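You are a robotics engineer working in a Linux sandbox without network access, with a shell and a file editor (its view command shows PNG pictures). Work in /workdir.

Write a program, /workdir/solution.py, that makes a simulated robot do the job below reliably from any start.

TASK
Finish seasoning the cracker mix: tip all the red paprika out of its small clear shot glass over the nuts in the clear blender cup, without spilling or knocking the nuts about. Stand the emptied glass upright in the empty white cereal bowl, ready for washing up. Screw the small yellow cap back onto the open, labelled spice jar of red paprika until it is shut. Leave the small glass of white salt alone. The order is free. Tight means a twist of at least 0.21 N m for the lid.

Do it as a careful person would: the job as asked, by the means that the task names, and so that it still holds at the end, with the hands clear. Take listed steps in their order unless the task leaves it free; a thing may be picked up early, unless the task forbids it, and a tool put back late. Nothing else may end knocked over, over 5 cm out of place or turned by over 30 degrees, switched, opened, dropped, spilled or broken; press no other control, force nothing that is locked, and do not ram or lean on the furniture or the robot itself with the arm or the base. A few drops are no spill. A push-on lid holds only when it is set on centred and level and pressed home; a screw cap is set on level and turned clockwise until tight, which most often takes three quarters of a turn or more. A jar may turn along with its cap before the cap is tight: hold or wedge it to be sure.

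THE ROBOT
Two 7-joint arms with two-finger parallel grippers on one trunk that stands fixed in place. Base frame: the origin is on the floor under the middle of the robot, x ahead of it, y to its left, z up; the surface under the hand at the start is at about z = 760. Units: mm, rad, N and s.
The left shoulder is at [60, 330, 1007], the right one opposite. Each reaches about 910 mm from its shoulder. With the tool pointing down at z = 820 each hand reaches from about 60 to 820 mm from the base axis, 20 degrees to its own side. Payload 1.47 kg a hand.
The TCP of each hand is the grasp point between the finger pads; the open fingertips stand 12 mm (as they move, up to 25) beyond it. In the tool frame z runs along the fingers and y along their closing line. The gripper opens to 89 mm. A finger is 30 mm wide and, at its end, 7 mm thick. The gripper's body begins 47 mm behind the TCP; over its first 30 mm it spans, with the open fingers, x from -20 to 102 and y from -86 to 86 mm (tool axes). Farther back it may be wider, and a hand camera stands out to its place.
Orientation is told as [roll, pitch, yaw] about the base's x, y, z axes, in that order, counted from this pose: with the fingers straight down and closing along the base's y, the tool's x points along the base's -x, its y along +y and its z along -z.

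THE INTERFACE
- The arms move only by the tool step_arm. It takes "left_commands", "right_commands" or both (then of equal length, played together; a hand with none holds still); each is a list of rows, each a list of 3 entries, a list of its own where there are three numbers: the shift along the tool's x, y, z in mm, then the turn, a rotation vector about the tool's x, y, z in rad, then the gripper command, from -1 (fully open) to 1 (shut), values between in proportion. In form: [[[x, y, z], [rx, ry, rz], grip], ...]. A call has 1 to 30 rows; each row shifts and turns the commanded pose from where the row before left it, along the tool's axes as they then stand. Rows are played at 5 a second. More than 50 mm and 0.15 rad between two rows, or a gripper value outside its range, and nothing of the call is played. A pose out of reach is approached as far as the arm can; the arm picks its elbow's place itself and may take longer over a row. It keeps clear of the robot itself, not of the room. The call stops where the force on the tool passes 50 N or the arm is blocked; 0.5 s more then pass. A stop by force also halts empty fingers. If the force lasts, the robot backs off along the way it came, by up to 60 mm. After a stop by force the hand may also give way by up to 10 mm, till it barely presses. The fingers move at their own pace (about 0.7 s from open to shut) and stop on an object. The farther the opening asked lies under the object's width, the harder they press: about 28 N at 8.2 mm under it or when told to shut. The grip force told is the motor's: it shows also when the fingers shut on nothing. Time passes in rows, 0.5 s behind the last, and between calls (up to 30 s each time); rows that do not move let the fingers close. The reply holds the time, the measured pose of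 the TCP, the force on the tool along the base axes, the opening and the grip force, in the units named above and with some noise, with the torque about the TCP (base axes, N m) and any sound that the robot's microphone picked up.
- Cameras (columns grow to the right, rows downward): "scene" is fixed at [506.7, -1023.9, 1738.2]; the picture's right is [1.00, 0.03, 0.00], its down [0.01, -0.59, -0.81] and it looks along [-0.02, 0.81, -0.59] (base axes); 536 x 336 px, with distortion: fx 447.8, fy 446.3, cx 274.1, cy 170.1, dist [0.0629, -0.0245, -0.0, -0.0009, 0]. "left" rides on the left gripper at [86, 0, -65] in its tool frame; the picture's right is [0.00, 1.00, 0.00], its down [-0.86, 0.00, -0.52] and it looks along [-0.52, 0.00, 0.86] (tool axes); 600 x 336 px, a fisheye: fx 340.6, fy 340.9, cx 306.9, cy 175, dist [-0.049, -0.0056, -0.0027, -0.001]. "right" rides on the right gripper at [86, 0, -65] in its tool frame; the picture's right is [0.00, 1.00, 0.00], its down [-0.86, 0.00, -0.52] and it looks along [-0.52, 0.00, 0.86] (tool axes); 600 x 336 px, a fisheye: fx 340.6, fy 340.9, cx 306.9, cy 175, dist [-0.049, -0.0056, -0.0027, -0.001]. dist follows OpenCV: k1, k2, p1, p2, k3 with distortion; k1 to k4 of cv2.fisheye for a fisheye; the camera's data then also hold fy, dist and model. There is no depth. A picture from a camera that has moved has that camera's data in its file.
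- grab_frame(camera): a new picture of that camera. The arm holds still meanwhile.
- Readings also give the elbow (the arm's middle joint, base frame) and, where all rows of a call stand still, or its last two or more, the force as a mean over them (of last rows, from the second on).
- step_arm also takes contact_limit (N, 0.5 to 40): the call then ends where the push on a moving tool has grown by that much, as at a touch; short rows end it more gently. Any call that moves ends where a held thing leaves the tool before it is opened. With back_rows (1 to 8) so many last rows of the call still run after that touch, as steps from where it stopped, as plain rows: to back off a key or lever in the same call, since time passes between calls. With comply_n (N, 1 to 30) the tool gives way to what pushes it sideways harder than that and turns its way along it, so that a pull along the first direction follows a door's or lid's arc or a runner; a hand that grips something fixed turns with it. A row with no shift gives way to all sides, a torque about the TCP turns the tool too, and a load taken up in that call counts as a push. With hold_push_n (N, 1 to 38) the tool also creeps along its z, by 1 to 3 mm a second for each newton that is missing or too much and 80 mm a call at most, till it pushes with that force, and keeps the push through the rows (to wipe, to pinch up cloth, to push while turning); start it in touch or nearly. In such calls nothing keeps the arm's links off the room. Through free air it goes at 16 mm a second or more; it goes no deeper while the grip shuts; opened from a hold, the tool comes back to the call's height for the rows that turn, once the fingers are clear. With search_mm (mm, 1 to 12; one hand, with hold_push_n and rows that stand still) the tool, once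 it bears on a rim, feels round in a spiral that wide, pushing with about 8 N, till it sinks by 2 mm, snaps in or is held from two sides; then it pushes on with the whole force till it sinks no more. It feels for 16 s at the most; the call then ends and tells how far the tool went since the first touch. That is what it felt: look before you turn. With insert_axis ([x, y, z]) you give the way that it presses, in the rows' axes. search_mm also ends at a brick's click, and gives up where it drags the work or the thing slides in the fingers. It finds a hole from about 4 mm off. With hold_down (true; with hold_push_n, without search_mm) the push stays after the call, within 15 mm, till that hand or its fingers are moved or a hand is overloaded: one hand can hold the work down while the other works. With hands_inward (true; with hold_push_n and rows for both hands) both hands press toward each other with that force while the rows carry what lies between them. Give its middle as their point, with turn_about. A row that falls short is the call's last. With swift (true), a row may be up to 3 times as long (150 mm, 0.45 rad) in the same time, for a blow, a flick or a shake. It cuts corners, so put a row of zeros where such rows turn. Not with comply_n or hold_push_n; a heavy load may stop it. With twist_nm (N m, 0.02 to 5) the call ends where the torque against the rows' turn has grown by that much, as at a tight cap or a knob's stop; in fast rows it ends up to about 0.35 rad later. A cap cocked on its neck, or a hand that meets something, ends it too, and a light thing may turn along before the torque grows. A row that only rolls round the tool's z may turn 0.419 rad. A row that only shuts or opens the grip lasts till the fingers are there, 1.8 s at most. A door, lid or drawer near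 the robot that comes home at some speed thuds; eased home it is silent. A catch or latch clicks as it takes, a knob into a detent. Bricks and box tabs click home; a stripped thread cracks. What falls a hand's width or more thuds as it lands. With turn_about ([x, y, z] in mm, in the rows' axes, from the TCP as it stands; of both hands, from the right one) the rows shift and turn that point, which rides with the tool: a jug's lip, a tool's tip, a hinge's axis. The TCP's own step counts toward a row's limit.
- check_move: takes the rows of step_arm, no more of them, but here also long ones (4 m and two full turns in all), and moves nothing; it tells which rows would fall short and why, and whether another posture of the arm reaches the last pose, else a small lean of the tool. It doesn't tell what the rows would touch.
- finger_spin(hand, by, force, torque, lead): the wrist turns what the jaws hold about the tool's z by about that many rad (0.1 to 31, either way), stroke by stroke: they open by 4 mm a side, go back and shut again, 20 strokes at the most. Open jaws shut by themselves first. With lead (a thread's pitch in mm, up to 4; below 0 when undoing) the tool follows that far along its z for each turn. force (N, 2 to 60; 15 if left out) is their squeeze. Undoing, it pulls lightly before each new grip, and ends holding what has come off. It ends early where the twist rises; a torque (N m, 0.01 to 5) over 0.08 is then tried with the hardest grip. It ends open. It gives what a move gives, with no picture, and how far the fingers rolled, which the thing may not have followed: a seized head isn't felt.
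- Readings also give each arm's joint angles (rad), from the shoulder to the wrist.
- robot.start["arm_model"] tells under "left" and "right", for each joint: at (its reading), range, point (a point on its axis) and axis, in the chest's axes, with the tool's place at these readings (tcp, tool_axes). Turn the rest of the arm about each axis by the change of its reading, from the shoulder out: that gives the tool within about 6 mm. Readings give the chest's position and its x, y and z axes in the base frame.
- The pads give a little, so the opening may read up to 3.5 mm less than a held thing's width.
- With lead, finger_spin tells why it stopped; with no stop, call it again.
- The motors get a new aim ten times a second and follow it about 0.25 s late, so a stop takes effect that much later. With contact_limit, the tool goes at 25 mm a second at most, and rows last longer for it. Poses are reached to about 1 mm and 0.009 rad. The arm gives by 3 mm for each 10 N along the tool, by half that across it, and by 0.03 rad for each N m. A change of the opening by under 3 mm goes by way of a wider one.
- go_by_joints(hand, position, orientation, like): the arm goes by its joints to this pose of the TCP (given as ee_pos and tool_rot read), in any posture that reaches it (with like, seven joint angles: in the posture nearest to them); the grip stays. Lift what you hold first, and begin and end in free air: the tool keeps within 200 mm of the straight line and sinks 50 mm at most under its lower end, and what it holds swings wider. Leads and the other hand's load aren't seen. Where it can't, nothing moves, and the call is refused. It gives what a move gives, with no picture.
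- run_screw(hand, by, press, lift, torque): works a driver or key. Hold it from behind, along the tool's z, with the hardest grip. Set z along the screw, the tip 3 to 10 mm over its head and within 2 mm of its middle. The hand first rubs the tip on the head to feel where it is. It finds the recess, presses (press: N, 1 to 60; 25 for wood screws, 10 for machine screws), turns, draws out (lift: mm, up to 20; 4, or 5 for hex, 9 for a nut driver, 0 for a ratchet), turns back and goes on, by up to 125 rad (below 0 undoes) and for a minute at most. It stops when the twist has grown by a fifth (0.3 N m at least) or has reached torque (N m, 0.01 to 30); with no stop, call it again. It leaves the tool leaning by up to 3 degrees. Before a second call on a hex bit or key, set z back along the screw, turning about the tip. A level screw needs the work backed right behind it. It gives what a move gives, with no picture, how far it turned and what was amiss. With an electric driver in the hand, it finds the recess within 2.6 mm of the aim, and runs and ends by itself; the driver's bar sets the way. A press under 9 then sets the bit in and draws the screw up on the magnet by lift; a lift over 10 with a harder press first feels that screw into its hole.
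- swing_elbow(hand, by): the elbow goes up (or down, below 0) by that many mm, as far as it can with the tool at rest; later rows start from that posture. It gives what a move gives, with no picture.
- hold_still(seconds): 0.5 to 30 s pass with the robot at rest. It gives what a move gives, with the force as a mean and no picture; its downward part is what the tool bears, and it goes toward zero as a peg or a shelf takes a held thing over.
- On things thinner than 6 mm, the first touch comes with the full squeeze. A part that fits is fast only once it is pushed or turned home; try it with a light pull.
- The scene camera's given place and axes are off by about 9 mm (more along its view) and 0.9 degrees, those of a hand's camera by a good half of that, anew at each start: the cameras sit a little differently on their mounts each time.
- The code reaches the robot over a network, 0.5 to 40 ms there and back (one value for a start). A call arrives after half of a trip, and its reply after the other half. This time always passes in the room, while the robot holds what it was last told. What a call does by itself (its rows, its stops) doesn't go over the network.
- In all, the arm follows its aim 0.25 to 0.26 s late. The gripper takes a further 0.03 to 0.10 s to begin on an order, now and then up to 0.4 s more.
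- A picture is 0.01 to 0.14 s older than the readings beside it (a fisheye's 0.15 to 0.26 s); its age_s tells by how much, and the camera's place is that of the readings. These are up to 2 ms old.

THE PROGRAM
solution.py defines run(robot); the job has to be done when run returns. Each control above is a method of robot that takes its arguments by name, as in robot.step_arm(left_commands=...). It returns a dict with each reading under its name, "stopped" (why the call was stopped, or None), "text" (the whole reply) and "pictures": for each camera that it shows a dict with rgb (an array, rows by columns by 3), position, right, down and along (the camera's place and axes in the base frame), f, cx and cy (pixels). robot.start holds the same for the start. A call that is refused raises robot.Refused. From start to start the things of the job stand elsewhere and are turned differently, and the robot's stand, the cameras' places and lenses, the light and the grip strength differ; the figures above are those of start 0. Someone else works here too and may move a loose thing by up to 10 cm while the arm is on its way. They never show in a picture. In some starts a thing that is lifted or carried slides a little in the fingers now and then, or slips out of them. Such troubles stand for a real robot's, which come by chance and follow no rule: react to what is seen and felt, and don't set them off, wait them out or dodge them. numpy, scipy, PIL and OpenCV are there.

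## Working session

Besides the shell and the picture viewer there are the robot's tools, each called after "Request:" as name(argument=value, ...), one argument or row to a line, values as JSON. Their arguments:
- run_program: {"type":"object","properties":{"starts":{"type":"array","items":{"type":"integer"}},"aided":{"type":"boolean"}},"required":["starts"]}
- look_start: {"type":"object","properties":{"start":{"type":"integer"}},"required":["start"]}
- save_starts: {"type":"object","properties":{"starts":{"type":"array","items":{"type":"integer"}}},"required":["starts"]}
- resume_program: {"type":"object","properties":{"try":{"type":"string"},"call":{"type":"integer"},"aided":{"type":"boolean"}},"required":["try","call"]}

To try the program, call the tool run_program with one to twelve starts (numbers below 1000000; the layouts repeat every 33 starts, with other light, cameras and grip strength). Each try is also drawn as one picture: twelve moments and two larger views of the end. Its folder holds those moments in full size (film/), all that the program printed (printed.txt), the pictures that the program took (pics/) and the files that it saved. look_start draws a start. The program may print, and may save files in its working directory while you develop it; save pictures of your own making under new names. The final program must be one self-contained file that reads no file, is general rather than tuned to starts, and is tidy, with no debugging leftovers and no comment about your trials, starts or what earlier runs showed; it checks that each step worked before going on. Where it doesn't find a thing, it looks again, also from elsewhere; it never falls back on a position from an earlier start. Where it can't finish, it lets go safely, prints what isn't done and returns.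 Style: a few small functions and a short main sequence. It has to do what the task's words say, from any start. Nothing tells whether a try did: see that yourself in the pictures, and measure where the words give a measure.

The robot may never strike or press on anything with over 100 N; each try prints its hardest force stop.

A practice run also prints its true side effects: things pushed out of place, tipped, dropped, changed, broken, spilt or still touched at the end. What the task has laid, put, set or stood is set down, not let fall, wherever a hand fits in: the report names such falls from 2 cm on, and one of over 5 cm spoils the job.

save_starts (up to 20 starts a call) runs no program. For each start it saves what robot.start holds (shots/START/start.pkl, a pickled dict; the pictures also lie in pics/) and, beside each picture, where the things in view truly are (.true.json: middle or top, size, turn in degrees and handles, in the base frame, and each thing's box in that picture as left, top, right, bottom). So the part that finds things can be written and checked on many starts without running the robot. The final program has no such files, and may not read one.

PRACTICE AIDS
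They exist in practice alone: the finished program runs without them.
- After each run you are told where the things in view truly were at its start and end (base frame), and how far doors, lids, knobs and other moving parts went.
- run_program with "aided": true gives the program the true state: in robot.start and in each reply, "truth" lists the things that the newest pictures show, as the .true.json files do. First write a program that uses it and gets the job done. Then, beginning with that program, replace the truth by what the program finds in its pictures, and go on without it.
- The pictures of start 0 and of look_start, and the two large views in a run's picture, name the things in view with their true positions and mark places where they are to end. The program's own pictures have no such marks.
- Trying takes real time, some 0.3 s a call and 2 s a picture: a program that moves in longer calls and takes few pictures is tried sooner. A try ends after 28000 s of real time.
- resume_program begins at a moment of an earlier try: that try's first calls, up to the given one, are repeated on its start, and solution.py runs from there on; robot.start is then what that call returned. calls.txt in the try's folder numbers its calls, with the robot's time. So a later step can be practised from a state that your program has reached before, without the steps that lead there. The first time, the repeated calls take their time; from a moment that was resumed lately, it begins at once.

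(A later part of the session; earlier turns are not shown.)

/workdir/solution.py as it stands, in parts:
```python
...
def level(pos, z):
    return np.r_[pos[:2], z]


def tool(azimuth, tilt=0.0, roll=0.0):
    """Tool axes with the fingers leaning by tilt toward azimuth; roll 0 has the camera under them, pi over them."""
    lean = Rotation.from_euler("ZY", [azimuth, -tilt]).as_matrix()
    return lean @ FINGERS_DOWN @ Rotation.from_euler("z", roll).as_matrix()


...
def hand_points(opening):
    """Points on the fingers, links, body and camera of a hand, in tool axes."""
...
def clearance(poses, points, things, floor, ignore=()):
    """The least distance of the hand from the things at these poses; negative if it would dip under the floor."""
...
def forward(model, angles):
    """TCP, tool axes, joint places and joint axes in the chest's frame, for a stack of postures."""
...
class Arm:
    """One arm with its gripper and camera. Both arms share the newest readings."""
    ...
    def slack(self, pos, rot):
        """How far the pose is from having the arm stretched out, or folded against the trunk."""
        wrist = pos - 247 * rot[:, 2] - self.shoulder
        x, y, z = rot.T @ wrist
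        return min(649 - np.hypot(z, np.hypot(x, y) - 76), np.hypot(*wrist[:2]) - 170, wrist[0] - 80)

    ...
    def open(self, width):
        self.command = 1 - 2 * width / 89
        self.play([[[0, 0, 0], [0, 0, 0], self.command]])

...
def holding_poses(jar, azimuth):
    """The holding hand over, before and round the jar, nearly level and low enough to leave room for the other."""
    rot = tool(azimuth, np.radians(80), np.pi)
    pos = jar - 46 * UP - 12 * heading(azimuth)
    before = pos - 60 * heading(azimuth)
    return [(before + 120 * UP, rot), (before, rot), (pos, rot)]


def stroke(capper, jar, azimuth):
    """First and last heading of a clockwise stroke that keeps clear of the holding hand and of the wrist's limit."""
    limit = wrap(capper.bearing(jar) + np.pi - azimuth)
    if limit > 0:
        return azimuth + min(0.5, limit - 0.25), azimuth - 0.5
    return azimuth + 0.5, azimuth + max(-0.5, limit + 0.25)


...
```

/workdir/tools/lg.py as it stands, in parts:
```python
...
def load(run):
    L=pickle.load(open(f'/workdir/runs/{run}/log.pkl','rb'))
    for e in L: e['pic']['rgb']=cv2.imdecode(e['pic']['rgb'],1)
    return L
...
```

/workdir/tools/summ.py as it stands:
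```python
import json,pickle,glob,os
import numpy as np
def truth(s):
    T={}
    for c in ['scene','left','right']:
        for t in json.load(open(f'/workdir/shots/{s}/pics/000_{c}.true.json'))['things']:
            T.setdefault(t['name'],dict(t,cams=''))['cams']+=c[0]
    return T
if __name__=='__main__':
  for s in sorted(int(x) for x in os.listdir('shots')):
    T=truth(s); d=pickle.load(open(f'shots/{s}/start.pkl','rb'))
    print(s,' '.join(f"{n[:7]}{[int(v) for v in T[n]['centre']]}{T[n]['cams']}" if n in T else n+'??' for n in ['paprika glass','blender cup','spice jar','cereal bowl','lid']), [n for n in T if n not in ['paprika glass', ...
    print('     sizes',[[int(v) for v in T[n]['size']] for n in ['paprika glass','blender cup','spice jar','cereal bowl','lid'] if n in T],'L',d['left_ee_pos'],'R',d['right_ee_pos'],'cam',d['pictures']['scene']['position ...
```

```bash
cd /workdir; cat > tools/t8.py <<'E'
import sys; sys.path[:0]=['/workdir','/workdir/tools']
import solution as S, pickle, numpy as np, time
from solution import *
from summ import truth
def easy(model, pos, rot):
    low, high = np.transpose(model["range"])
    angles = np.random.default_rng(0).uniform([-1.5, -0.5, -1, 0.5, -2.5, 0, -2.5], [1.5, 1, 1, 2.5, 2.5, 2, 2.5], (120, 7))
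    for _ in range(40):
        tcp, axes, places, hinges = forward(model, angles)
        error = np.c_[pos - tcp, 200 * Rotation.from_matrix(rot @ axes.transpose(0, 2, 1)).as_rotvec()]
        slope = np.concatenate([np.cross(hinges, tcp[:, None] - places), 200 * hinges], 2)
        step = (slope @ np.linalg.solve(slope.transpose(0, 2, 1) @ slope + 100 * np.eye(6), error[..., None]))[..., 0]
        step /= np.maximum(1, np.abs(step).max(1, keepdims=True) / 0.3)
        angles = np.clip(angles + step, low + 0.05, high - 0.05)
    cramped = np.maximum(0, 0.6 - np.minimum(angles - low, high - angles)).sum(1)
    cost = 3 * cramped - places[:, 3, 2] / 150 + np.maximum(0,-130-places[:,4,2])/30
    cost[np.linalg.norm(error, axis=1) > 1] = np.inf
    i=cost.argmin(); return cost[i],angles[i],places[i]+[0,0,1007]
class R: pass
np.set_printoptions(suppress=True,linewidth=200)
for s in (0,3,9,11,14,20,25,29,30,1,22):
    r=R(); r.start=pickle.load(open(f'shots/{s}/start.pkl','rb')); T=truth(s)
    arms=[S.Arm(r,n,r.start) for n in('left','right')]
    B=np.array(T['blender cup']['centre'])
    th=dict(cup=B+[0,0,50],salt=B+[-79,75,6],jar=np.array(T['spice jar']['centre'])+[0,0,50],bowl=np.array(T['bowl']['top'])+[0,0,60])
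    print(s,th['jar'][:2],th['bowl'][:2]); O=[]
    for h,c in (arms,arms[::-1]):
        if c.slack(S.level(th['jar'],985),S.tool(0))<5: continue
        for sl in range(0,121,15):
            az=-h.side*np.radians(sl); P=S.holding_poses(th['jar'],az)[2]
            f,l=S.stroke(c,th['jar'],az)
            g=S.clearance([P],S.hand_points(65),th,760,['jar'])
            if g<10: continue
            cost,q,pl=easy(h.model,P[0]-h.chest,P[1])
            O.append((cost,f'   {h.name[0]} {sl} c{cost:.2f} s{f-l:.1f} q{q.round(2)} E{pl[3].round()} W{pl[4].round()}'))
    for o in sorted(O)[:7]: print(o[1])
E
python3 tools/t8.py
```

```text
0 [333. 167.] [ 387. -163.]
   l 120 c-1.07 s0.3 q[ 2.03 -0.89 -2.21  2.33  0.38  1.21 -2.45] E[ 207.  533. 1167.] W[413. 403. 914.]
   l 105 c-1.00 s0.5 q[ 1.78 -0.9  -2.11  2.53  0.47  0.98 -2.48] E[ 155.  562. 1168.] W[351. 415. 916.]
   r 15 c-0.79 s1.0 q[ 0.47  1.06  1.04  2.22 -2.39  1.93  2.44] E[ 279. -167. 1126.] W[109.  56. 914.]
   r 30 c-0.77 s1.0 q[ 0.55  0.73  0.8   2.37 -2.46  1.55  2.62] E[ 230. -181. 1201.] W[141.  12. 922.]
   r 0 c-0.72 s1.0 q[-0.86 -1.04  2.22  1.97 -0.97  0.8   2.48] E[ -84. -100. 1128.] W[ 88. 120. 916.]
   l 90 c-0.27 s0.8 q[ 1.51 -1.01 -2.02  2.74  0.51  0.7  -2.49] E[  91.  592. 1145.] W[287. 411. 916.]
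   r 75 c-0.10 s1.0 q[-0.15  0.87  0.97  2.37  2.6   0.84  2.64] E[ 307. -324. 1172.] W[305. -78. 922.]
3 [300.  71.] [ 377. -360.]
   l 120 c-0.90 s0.3 q[-0.93  0.88  0.99  2.46  0.61  0.98 -2.52] E[ 241.  499. 1172.] W[384. 305. 918.]
   r 120 c-0.70 s0.5 q[-0.59  1.1   1.1   2.33  0.76  0.65 -2.47] E[ 312. -443. 1119.] W[ 381. -165.  915.]
   r 0 c-0.56 s1.0 q[-0.41 -1.21  1.99  2.37 -0.63  0.54  2.38] E[-179. -173. 1091.] W[ 54.  19. 911.]
   r 15 c-0.46 s1.0 q[ 0.39  0.95  1.09  2.54 -2.27  2.04  2.64] E[ 276. -192. 1158.] W[ 74. -28. 922.]
   r 105 c-0.38 s0.7 q[-1.63 -0.79  2.17  2.5   2.09  1.9  -2.74] E[ 116. -104. 1193.] W[ 334. -171.  926.]
   l 105 c-0.29 s0.5 q[ 1.92 -1.03 -2.01  2.68  0.65  0.65 -2.53] E[ 195.  560. 1140.] W[321. 318. 918.]
   r 90 c-0.23 s1.0 q[-1.38 -0.75  2.12  2.69  2.47  1.79 -2.67] E[  63. -106. 1203.] W[ 265. -172.  923.]
9 [306. -19.] [ 396. -202.]
   l 120 c-0.82 s0.4 q[-0.73  1.03  1.07  2.38  0.69  0.76 -2.47] E[ 288.  471. 1136.] W[387. 217. 915.]
   l 0 c-0.53 s1.0 q[-0.31 -1.23  1.96  2.54 -0.63  0.45  2.44] E[-194.  198. 1087.] W[ 61.  30. 914.]
   l 105 c-0.18 s0.7 q[ 0.81  0.48 -0.44  2.51  1.72  1.56 -2.92] E[ 199.  218. 1245.] W[353. 219. 930.]
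   r 0 c-0.13 s1.0 q[-0.23 -1.23  1.96  2.66 -0.64  0.4   2.48] E[-204. -219. 1087.] W[ 61. -65. 916.]
   l 15 c0.08 s1.0 q[ 0.28  0.88  1.11  2.7  -2.26  2.03  2.71] E[ 278.  218. 1176.] W[ 79.  74. 925.]
   l 90 c0.17 s0.9 q[-1.56 -0.71  2.11  2.74  2.27  1.87 -2.78] E[ 103.  118. 1212.] W[279. 224. 927.]
   l 75 c0.41 s1.0 q[-0.47  0.53  0.9   2.79  2.27  1.07  2.88] E[ 235.  373. 1244.] W[262. 220. 929.]
11 [257. 224.] [ 315. -261.]
   l 120 c-1.12 s0.4 q[-1.47  0.87  0.99  2.52  0.16  1.26 -2.44] E[ 127.  566. 1175.] W[337. 461. 914.]
   r 30 c-0.87 s1.0 q[ 0.72  0.9   0.89  2.21 -2.37  1.7   2.51] E[ 221. -135. 1164.] W[ 68.  63. 917.]
   r 105 c-0.84 s1.0 q[ 1.82  0.87 -0.9   2.28  2.48  1.64 -2.51] E[  40.  -82. 1170.] W[277. -24. 917.]
   r 0 c-0.82 s1.0 q[ 2.18  1.   -0.67  1.72 -0.96  1.1   2.41] E[ -68.  -91. 1130.] W[ 12. 173. 913.]
   r 120 c-0.80 s0.8 q[-1.44 -1.03  2.18  2.09  2.28  1.87 -2.47] E[  67.  -61. 1133.] W[338. -12. 915.]
   l 105 c-0.72 s0.3 q[ 1.43 -0.83 -2.11  2.69  0.24  1.11 -2.48] E[  71.  568. 1185.] W[275. 472. 916.]
   r 15 c-0.70 s1.0 q[ 0.9   0.98  0.86  1.98 -2.11  1.86  2.52] E[ 193. -100. 1141.] W[ 32. 118. 918.]
14 [286.  -2.] [ 377. -179.]
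   l 120 c-0.74 s0.3 q[-0.78  0.97  1.06  2.46  0.73  0.78 -2.53] E[ 275.  477. 1151.] W[370. 232. 918.]
   l 0 c-0.51 s1.0 q[-0.23 -1.18  1.98  2.6  -0.62  0.5   2.45] E[-201.  221. 1100.] W[ 41.  47. 915.]
   r 0 c-0.47 s1.0 q[-0.22 -1.18  1.98  2.61 -0.62  0.5   2.46] E[-201. -223. 1101.] W[ 41. -50. 915.]
   l 105 c-0.01 s0.6 q[ 0.5   0.4  -0.17  2.59  1.64  1.45 -2.98] E[ 207.  259. 1256.] W[337. 235. 931.]
   l 15 c0.36 s1.0 q[ 0.72  0.52  0.82  2.71 -1.94  1.72  2.95] E[ 167.  186. 1244.] W[ 56.  75. 930.]
   r 15 c0.40 s1.0 q[ 0.71  0.51  0.83  2.72 -1.94  1.72  2.96] E[ 167. -187. 1245.] W[ 56. -78. 930.]
   l 90 c0.51 s0.9 q[-1.56 -0.67  2.09  2.82  2.22  1.89 -2.84] E[ 104.  127. 1220.] W[263. 241. 928.]
20 [281. 117.] [ 356. -117.]
   l 120 c-0.88 s0.3 q[-1.05  0.79  0.96  2.52  0.56  1.07 -2.57] E[ 212.  507. 1192.] W[368. 349. 920.]
   r 0 c-0.71 s1.0 q[-0.53 -1.11  2.08  2.19 -0.73  0.72  2.41] E[-153. -151. 1114.] W[ 36.  66. 913.]
   r 30 c-0.67 s1.0 q[ 0.47  0.75  0.96  2.57 -2.41  1.75  2.65] E[ 238. -190. 1200.] W[ 88. -36. 923.]
   r 15 c-0.51 s1.0 q[ 0.51  1.01  1.08  2.39 -2.25  2.05  2.58] E[ 265. -161. 1141.] W[ 56.  15. 920.]
   l 105 c-0.25 s0.4 q[ 1.67 -1.06 -2.03  2.75  0.34  0.72 -2.38] E[ 133.  591. 1129.] W[294. 368. 911.]
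   r 45 c0.48 s1.0 q[ 0.58  0.49  0.71  2.67 -2.67  1.46  2.82] E[ 187. -207. 1246.] W[127. -71. 928.]
   l 90 c0.57 s0.7 q[-1.67  1.12  1.12  2.94  0.47  0.46 -2.5 ] E[  80.  607. 1114.] W[236. 361. 917.]
25 [238.  59.] [ 278. -286.]
   r 0 c-0.77 s1.0 q[-0.36 -0.98  2.1   2.37 -0.76  0.8   2.51] E[-166. -197. 1148.] W[ -6.  14. 917.]
   l 120 c-0.37 s0.3 q[-0.96  0.8   1.04  2.65  0.74  0.89 -2.65] E[ 229.  491. 1191.] W[329. 288. 923.]
   r 120 c-0.34 s0.3 q[ 2.36 -1.32 -1.96  2.56  0.43  0.39 -2.29] E[ 300. -499. 1059.] W[ 312. -183.  906.]
   r 15 c-0.23 s1.0 q[-0.08 -1.3   1.94  2.6  -0.66  0.32  2.47] E[-223. -260. 1068.] W[ 14. -50. 916.]
   l 0 c-0.17 s1.0 q[ 0.05 -1.05  2.01  2.76 -0.5   0.63  2.47] E[-208.  295. 1133.] W[ -6. 106. 916.]
   r 30 c0.10 s1.0 q[ 0.36  0.91  1.12  2.76 -2.42  2.03  2.64] E[ 273. -199. 1169.] W[ 46. -94. 923.]
   l 105 c0.39 s0.4 q[ 1.77 -1.19 -2.03  2.88  0.39  0.43 -2.41] E[ 162.  595. 1095.] W[253. 309. 912.]
29 [342.   6.] [ 355. -180.]
   l 120 c-0.87 s0.4 q[-0.67  0.93  0.95  2.28  0.74  0.94 -2.5 ] E[ 285.  453. 1158.] W[425. 241. 917.]
   l 105 c-0.33 s0.7 q[-0.87  0.98  1.1   2.48  0.97  0.66 -2.66] E[ 262.  496. 1150.] W[371. 250. 923.]
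   r 0 c-0.30 s1.0 q[-0.37 -1.32  1.93  2.58 -0.65  0.3   2.45] E[-191. -180. 1060.] W[ 97. -42. 915.]
   l 0 c-0.19 s1.0 q[ 0.87  0.5   0.56  2.53 -1.78  1.62  2.91] E[ 155.  174. 1242.] W[100.  23. 930.]
   r 15 c-0.01 s1.0 q[ 0.14  0.83  1.09  2.73 -2.38  1.95  2.68] E[ 285. -252. 1186.] W[116. -90. 924.]
   l 90 c0.02 s0.9 q[ 1.3   0.65 -0.95  2.65  2.07  1.82 -2.84] E[ 155.  147. 1221.] W[320. 248. 929.]
   l 15 c0.12 s1.0 q[ 0.12  0.81  1.09  2.77 -2.39  1.95  2.69] E[ 283.  257. 1191.] W[116. 101. 925.]
30 [342. -54.] [ 389. -258.]
   l 120 c-0.80 s0.5 q[-0.58  1.06  1.03  2.22  0.72  0.79 -2.43] E[ 310.  439. 1127.] W[421. 183. 913.]
   l 15 c-0.53 s1.0 q[ 0.24  0.91  1.07  2.59 -2.38  1.95  2.6 ] E[ 288.  228. 1168.] W[117.  47. 921.]
   l 90 c-0.46 s1.0 q[-1.57 -0.77  2.14  2.6   2.34  1.83 -2.68] E[ 105.  106. 1198.] W[308. 189. 924.]
   l 0 c-0.41 s1.0 q[-0.47 -1.3   1.94  2.42 -0.65  0.39  2.41] E[-174.  157. 1068.] W[ 97.  -3. 912.]
   l 105 c-0.35 s0.8 q[ 1.04  0.62 -0.63  2.37  1.84  1.67 -2.82] E[ 190.  170. 1222.] W[381. 187. 928.]
   l 75 c-0.03 s1.0 q[-0.46  0.67  0.95  2.62  2.31  0.93  2.85] E[ 264.  382. 1217.] W[300. 186. 928.]
   l 30 c0.11 s1.0 q[ 0.62  0.43  0.61  2.69 -2.46  1.48  2.9 ] E[ 175.  211. 1255.] W[141.  83. 930.]
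1 [495. 187.] [436. -64.]
   r 15 c-0.97 s1.0 q[ 0.47  0.93  0.73  1.94 -2.45  1.44  2.45] E[ 274. -182. 1152.] W[271.  76. 914.]
   l 90 c-0.91 s0.9 q[-1.14  0.99  0.96  2.18  0.7   0.93 -2.44] E[ 207.  550. 1143.] W[446. 432. 914.]
   r 0 c-0.89 s1.0 q[ 0.75  0.95  0.56  1.72 -2.09  1.53  2.45] E[ 235. -130. 1141.] W[250. 139. 915.]
   r 120 c-0.59 s1.0 q[ 0.51  1.09 -0.02  1.27  1.44  1.48 -2.35] E[ 308. -192. 1096.] W[571. -53. 910.]
   l 75 c-0.57 s1.0 q[ 1.73 -1.17 -1.98  2.42  0.73  0.52 -2.47] E[ 153.  597. 1101.] W[386. 411. 916.]
   l 60 c-0.35 s1.0 q[-2.14 -0.94  2.04  2.6   2.31  2.04 -2.63] E[ 235.  143. 1160.] W[341. 379. 922.]
   l 45 c-0.32 s1.0 q[ 1.65 -1.26 -1.94  2.54  2.16  0.36  2.5 ] E[ 131.  610. 1078.] W[354. 392. 917.]
22 [321. 356.] [ 397. -123.]
   r 30 c-0.86 s1.0 q[ 1.13  0.96  0.41  1.61 -2.22  1.25  2.45] E[ 156.  -80. 1136.] W[133. 191. 914.]
   r 105 c-0.83 s1.0 q[ 1.44  0.99 -0.57  1.66  2.37  1.29 -2.41] E[ 123.  -67. 1132.] W[335. 106. 912.]
   r 120 c-0.73 s1.0 q[ 0.92  1.02 -0.    1.4   1.76  1.18 -2.41] E[ 227. -109. 1116.] W[400. 118. 913.]
   r 15 c-0.66 s1.0 q[ 1.48  1.06  0.04  1.33 -1.72  1.24  2.37] E[  84.  -50. 1105.] W[ 97. 241. 910.]
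   r 45 c-0.40 s1.0 q[ 0.98  0.88  0.44  1.76 -2.56  1.09  2.55] E[ 185. -105. 1156.] W[178. 154. 919.]
   r 0 c-0.14 s1.0 q[ 1.54  1.32  0.02  0.85 -1.46  1.46  2.16] E[  68.  -33. 1028.] W[ 73. 293. 898.]
   r 90 c-0.12 s1.0 q[ 1.56  0.91 -0.55  1.79  2.67  1.08 -2.52] E[  90.  -72. 1152.] W[276. 112. 917.]
```

```bash
cd /workdir; cat exp/e5.py; cut -c1-200 runs/008_start6/printed.txt | head -70; head -12 runs/009_start6/printed.txt | cut -c1-200
```

```text
def tr(r,names=('lid','spice jar')):
    for t in r.get('truth',[]):
        if t['name'] in names or 'lid' in t['name']: print('    T',{k:v for k,v in t.items() if k!='box'})
def show(a,tag):
    r=a.st['r']; print(tag,a.p,a.get('tool_rot'),'F',a.get('force'),'T',a.get('torque'),'w',a.get('grip_width'),a.get('finger_force'),'stop',r['stopped'])
    extra=[l for l in r['text'].split('\n') if not l.startswith(('left_','right_','chest','time_s','left joints','right joints'))]
    if extra: print('    ',extra)
def G(w): return 1-2*w/89
def run(robot):
    st={'r':robot.start}; L=Arm(robot,'left',st); Rr=Arm(robot,'right',st)
    T={t['name']:t for t in robot.start['truth']}
    j=np.array(T['spice jar']['centre']); c=np.array(T['lid']['centre'])
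    Rr.go([300,-350,1100],tool())
    L.grip=G(62)
    L.go([c[0],c[1],900],tool(0,0,-1)); L.go([c[0],c[1],788],step=20); L.go([c[0],c[1],788]); show(L,'at cap'); L.look()
    L.setgrip(1); show(L,'grip')
    L.go([c[0],c[1],910],step=25); show(L,'lift'); tr(st['r']); L.look()
    L.go([j[0],j[1],910],step=25); L.go([j[0],j[1],895]); L.go([j[0],j[1],895]); show(L,'over');tr(st['r']); L.look()
    L.play([[[0,0,1.5],[0,0,0],1]]*25,contact_limit=4); show(L,'touch'); tr(st['r']); L.look()
    for i in range(7):
        L.play([[[0,0,0],[0,0,0.1],1]]*8,hold_push_n=5,twist_nm=0.3); show(L,'turn'); tr(st['r'])
        if st['r']['stopped']: break
        if i==1:
            L.setgrip(G(50)); L.play([[[0,0,0],[0,0,-0.4],G(50)]]*8); L.setgrip(1); show(L,'regrip')
    st['r']=robot.finger_spin(hand='left',by=6,force=15,torque=0.3,lead=3); show(L,'spin'); tr(st['r'])
    L.grip=G(60); L.go(L.p+[0,0,60]); L.look()
right go [ 300 -350 1100] err [-1.9  0.   1.1] 0.002 q [ 0.798 -0.965 -0.454  2.283 -0.375  1.759 -2.688] t 2.1
left go [470. -30. 900.] err [-1.9  0.3  0. ] 0.007 q [ 1.129  0.34  -0.454  1.84   0.175  1.002 -1.532] t 4.8
left go [470. -30. 788.] err [1.1 1.2 0.5] 0.003 q [ 1.054  0.524 -0.365  1.92   0.265  0.744 -1.6  ] t 6.5
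left go [470. -30. 788.] err [ 0.5 -1.2 -0.9] 0.0 q [ 1.056  0.529 -0.361  1.915  0.267  0.744 -1.597] t 7.2
at cap [470.5 -31.2 787.1] [0.    0.    1.004] F [ 0.2  0.1 -0.5] T [0.   0.04 0.05] w 62.0 0.1 stop None
grip [470.7 -31.3 787.9] [-0.002  0.     1.004] F [ 0.6  0.7 -0.2] T [-0.01 -0.03 -0.01] w 38.6 24.9 stop None
left go [470. -30. 910.] err [-1.3  0.9 -1. ] 0.003 q [ 1.11   0.326 -0.435  1.827  0.159  1.023 -1.525] t 9.9
lift [468.7 -29.1 909. ] [ 0.    -0.002  1.004] F [-0.1 -0.6 -0.9] T [ 0.01 -0.04 -0.01] w 38.6 25.1 stop None
    T {'name': 'spice jar', 'centre': [409.0, 233.0, 810.0], 'size': [43.0, 43.0, 100.0], 'yaw': 47.0, 'tilt': 0, 'foot_top_z': [760.0, 860.0]}
    T {'name': 'lid', 'centre': [469.0, -29.0, 890.0], 'size': [39.0, 39.0, 18.0], 'yaw': -91.0, 'tilt': 0, 'foot_top_z': [881.0, 899.0]}
left go [409. 233. 910.] err [ 2.6 -2.2  1.4] 0.004 q [ 0.93  -0.344 -0.63   2.489 -0.246  0.953 -1.663] t 12.8
left go [409. 233. 895.] err [-1.   1.1  0.8] 0.004 q [ 0.925 -0.333 -0.641  2.531 -0.251  0.899 -1.672] t 13.5
left go [409. 233. 895.] err [ 1.2 -0.3  0. ] 0.003 q [ 0.929 -0.323 -0.644  2.525 -0.246  0.892 -1.674] t 14.2
over [410.2 232.7 895. ] [0.    0.    1.001] F [0.7 0.5 0.1] T [-0.03  0.    0.02] w 38.6 25.1 stop None
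    T {'name': 'spice jar', 'centre': [409.0, 233.0, 810.0], 'size': [43.0, 43.0, 100.0], 'yaw': 47.0, 'tilt': 0, 'foot_top_z': [760.0, 860.0]}
    T {'name': 'lid', 'centre': [410.0, 233.0, 876.0], 'size': [39.0, 39.0, 18.0], 'yaw': -91.0, 'tilt': 0, 'foot_top_z': [867.0, 885.0]}
    T {'name': 'black blender lid', 'centre': [610.0, 470.0, 783.0], 'size': [109.0, 109.0, 46.0], 'yaw': -70.0, 'tilt': 0, 'foot_top_z': [760.0, 806.0]}
STOPPED stopped in row 14 (left hand): the force on the tool changed by as much as was asked; the commanded pose now lies on the row's line, as far along as the tool got
touch [409.3 232.9 876.1] [0.    0.002 1.001] F [-0.2 -0.1  0.3] T [ 0.03  0.03 -0.01] w 38.6 24.5 stop stopped in row 14 (left hand): the force on the tool changed by as much as was asked; the comman
     ["stopped in row 14 (left hand): the force on the tool changed by as much as was asked; the commanded pose now lies on the row's line, as far along as the tool got"]
    T {'name': 'spice jar', 'centre': [409.0, 233.0, 810.0], 'size': [43.0, 43.0, 100.0], 'yaw': 47.0, 'tilt': 0, 'foot_top_z': [760.0, 860.0]}
    T {'name': 'lid', 'centre': [409.0, 233.0, 858.0], 'size': [39.0, 39.0, 18.0], 'yaw': -91.0, 'tilt': 0, 'foot_top_z': [848.0, 867.0]}
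    T {'name': 'black blender lid', 'centre': [610.0, 470.0, 783.0], 'size': [109.0, 109.0, 46.0], 'yaw': -70.0, 'tilt': 0, 'foot_top_z': [760.0, 806.0]}
turn [410.  232.7 876. ] [-0.004 -0.005  0.199] F [ 0.3 -1.3  2.1] T [-0.11 -0.04  0.03] w 38.6 24.9 stop None
    T {'name': 'spice jar', 'centre': [411.0, 232.0, 810.0], 'size': [43.0, 43.0, 100.0], 'yaw': 14.0, 'tilt': 0, 'foot_top_z': [760.0, 860.0]}
    T {'name': 'lid', 'centre': [410.0, 233.0, 857.0], 'size': [39.0, 39.0, 18.0], 'yaw': -137.0, 'tilt': 0, 'foot_top_z': [848.0, 866.0]}
    T {'name': 'black blender lid', 'centre': [610.0, 470.0, 783.0], 'size': [109.0, 109.0, 46.0], 'yaw': -70.0, 'tilt': 0, 'foot_top_z': [760.0, 806.0]}
turn [410.1 232.2 875.7] [-0.002 -0.003 -0.601] F [ 0.7 -1.4  7.6] T [-0.08 -0.04  0.02] w 38.6 25.1 stop None
    T {'name': 'spice jar', 'centre': [411.0, 232.0, 810.0], 'size': [43.0, 43.0, 100.0], 'yaw': -8.0, 'tilt': 0, 'foot_top_z': [760.0, 860.0]}
    T {'name': 'lid', 'centre': [410.0, 232.0, 857.0], 'size': [39.0, 39.0, 18.0], 'yaw': 177.0, 'tilt': 0, 'foot_top_z': [848.0, 866.0]}
    T {'name': 'black blender lid', 'centre': [610.0, 470.0, 783.0], 'size': [109.0, 109.0, 46.0], 'yaw': -70.0, 'tilt': 0, 'foot_top_z': [760.0, 806.0]}
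regrip [408.6 233.2 873.4] [ 2.000e-03 -2.000e-03  2.601e+00] F [0.  0.3 0.5] T [0.   0.01 0.02] w 38.4 25.0 stop None
turn [409.9 232.5 873. ] [-0.002  0.003  1.799] F [-0.9  0.   4.7] T [0.   0.05 0.03] w 38.4 25.2 stop None
    T {'name': 'spice jar', 'centre': [410.0, 230.0, 810.0], 'size': [43.0, 43.0, 100.0], 'yaw': -33.0, 'tilt': 0, 'foot_top_z': [760.0, 860.0]}
    T {'name': 'lid', 'centre': [410.0, 230.0, 857.0], 'size': [39.0, 39.0, 18.0], 'yaw': 131.0, 'tilt': 0, 'foot_top_z': [848.0, 866.0]}
    T {'name': 'black blender lid', 'centre': [610.0, 470.0, 783.0], 'size': [109.0, 109.0, 46.0], 'yaw': -70.0, 'tilt': 0, 'foot_top_z': [760.0, 806.0]}
turn [409.5 233.4 872.8] [0.    0.    1.002] F [-0.5  1.6  5.6] T [0.11 0.09 0.06] w 38.4 24.6 stop None
    T {'name': 'spice jar', 'centre': [408.0, 231.0, 810.0], 'size': [43.0, 43.0, 100.0], 'yaw': -56.0, 'tilt': 0, 'foot_top_z': [760.0, 860.0]}
    T {'name': 'lid', 'centre': [408.0, 231.0, 857.0], 'size': [39.0, 39.0, 18.0], 'yaw': 86.0, 'tilt': 0, 'foot_top_z': [848.0, 866.0]}
    T {'name': 'black blender lid', 'centre': [610.0, 470.0, 783.0], 'size': [109.0, 109.0, 46.0], 'yaw': -70.0, 'tilt': 0, 'foot_top_z': [760.0, 806.0]}
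turn [409.5 233.1 872.5] [-0.002 -0.002  0.204] F [-0.4  0.   4. ] T [0.01 0.02 0.01] w 38.4 24.8 stop None
    T {'name': 'spice jar', 'centre': [407.0, 233.0, 810.0], 'size': [43.0, 43.0, 100.0], 'yaw': -79.0, 'tilt': 0, 'foot_top_z': [760.0, 860.0]}
    T {'name': 'lid', 'centre': [407.0, 233.0, 856.0], 'size': [39.0, 39.0, 18.0], 'yaw': 40.0, 'tilt': 0, 'foot_top_z': [847.0, 865.0]}
    T {'name': 'black blender lid', 'centre': [610.0, 470.0, 783.0], 'size': [109.0, 109.0, 46.0], 'yaw': -70.0, 'tilt': 0, 'foot_top_z': [760.0, 806.0]}
turn [409.2 232.2 872. ] [ 0.    -0.004 -0.597] F [-1.7 -0.7  6.8] T [0.   0.15 0.03] w 38.4 24.4 stop None
    T {'name': 'spice jar', 'centre': [407.0, 234.0, 810.0], 'size': [43.0, 43.0, 100.0], 'yaw': -100.0, 'tilt': 0, 'foot_top_z': [760.0, 860.0]}
    T {'name': 'lid', 'centre': [407.0, 234.0, 856.0], 'size': [39.0, 39.0, 18.0], 'yaw': -6.0, 'tilt': 0, 'foot_top_z': [847.0, 865.0]}
    T {'name': 'black blender lid', 'centre': [610.0, 470.0, 783.0], 'size': [109.0, 109.0, 46.0], 'yaw': -70.0, 'tilt': 0, 'foot_top_z': [760.0, 806.0]}
turn [408.5 231.8 871.9] [ 0.007  0.002 -1.215] F [0.6 0.  6.3] T [-0.07  0.   -0.01] w 38.4 25.1 stop None
     ['left hand out of reach, approached as far as the arm can: row 7 (row 7: joint 2, 7 at its end (1 is at the shoulder); short by 0.0 mm and 0.087 rad)']
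    T {'name': 'spice jar', 'centre': [408.0, 234.0, 810.0], 'size': [43.0, 43.0, 100.0], 'yaw': -124.0, 'tilt': 0, 'foot_top_z': [760.0, 860.0]}
    T {'name': 'lid', 'centre': [408.0, 234.0, 856.0], 'size': [39.0, 39.0, 18.0], 'yaw': -42.0, 'tilt': 0, 'foot_top_z': [847.0, 865.0]}
    T {'name': 'black blender lid', 'centre': [610.0, 470.0, 783.0], 'size': [109.0, 109.0, 46.0], 'yaw': -70.0, 'tilt': 0, 'foot_top_z': [760.0, 806.0]}
spin [406.5 229.9 872.6] [-0.002 -0.002 -1.23 ] F [0.2 0.  0.6] T [ 0.   -0.01  0.02] w 38.4 24.5 stop the arm has no room for the strokes
     ['fingers rolled: 0.035', 'strokes: 5', 'stopped: the arm has no room for the strokes']
    T {'name': 'spice jar', 'centre': [406.0, 233.0, 810.0], 'size': [43.0, 43.0, 100.0], 'yaw': -125.0, 'tilt': 0, 'foot_top_z': [760.0, 860.0]}
    T {'name': 'lid', 'centre': [405.0, 233.0, 856.0], 'size': [39.0, 39.0, 18.0], 'yaw': -43.0, 'tilt': 0, 'foot_top_z': [847.0, 865.0]}
    T {'name': 'black blender lid', 'centre': [610.0, 470.0, 783.0], 'size': [109.0, 109.0, 46.0], 'yaw': -70.0, 'tilt': 0, 'foot_top_z': [760.0, 806.0]}
left go [406.5 229.9 932.6] err [-1.5  0.4 -0.4] 0.003 q [ 2.138 -1.794 -0.963  2.334 -1.297  2.159 -3.032] t 67.2
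left go [ 350  350 1100] err [-2.1 -0.4  0.6] 0.002 q [ 1.011 -0.89  -0.616  2.182 -0.471  1.73  -2.634] t 1.8
[-0.61  0.23  0.03  2.31  0.98  1.73 -2.64]
left joints [409. 305. 932.] err [ 0.1 -0.5  0. ] q [-0.613  0.236  0.031  2.311  0.981  1.731 -2.642] t 5.4 None
left go [409. 305. 812.] err [-0.6  1.3  0.7] 0.007 q [-0.599  0.565  0.035  2.246  0.976  1.56  -2.85 ] t 6.9
left go [409. 305. 812.] err [ 1.6  0.4 -0.6] 0.006 q [-0.597  0.576  0.04   2.232  0.974  1.564 -2.855] t 7.6
left go [409. 245. 812.] err [-1.6 -0.3 -0.4] 0.005 q [-0.525  0.518  0.112  2.353  1.098  1.463 -2.866] t 9.2
left go [409. 245. 812.] err [ 0.4  0.3 -0.3] 0.006 q [-0.529  0.524  0.112  2.346  1.098  1.466 -2.873] t 9.9
    T [('spice', [409.0, 233.0, 810.0], 47.0, 0), ('lid', [470.0, -30.0, 769.0], -90.0, 0)]
hold [409.7 245.3 811.8] [-0.031  1.396  1.536] F [-1.1 -0.1  0. ] T [ 0.   -0.01  0.01] w 41.8 25.2
    T [('spice', [410.0, 232.0, 810.0], 47.0, 0), ('lid', [470.0, -30.0, 769.0], -90.0, 0)]
right joints [470. -30. 950.] err [-0.5  0.  -0.3] q [0.632 0.14  0.002 1.923 0.    1.077 1.702] t 18.0 None
right go [470. -30. 787.] err [-0.8  0.7 -0.4] 0.006 q [ 0.586  0.396  0.049  2.087 -0.031  0.661  1.731] t 20.3
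```

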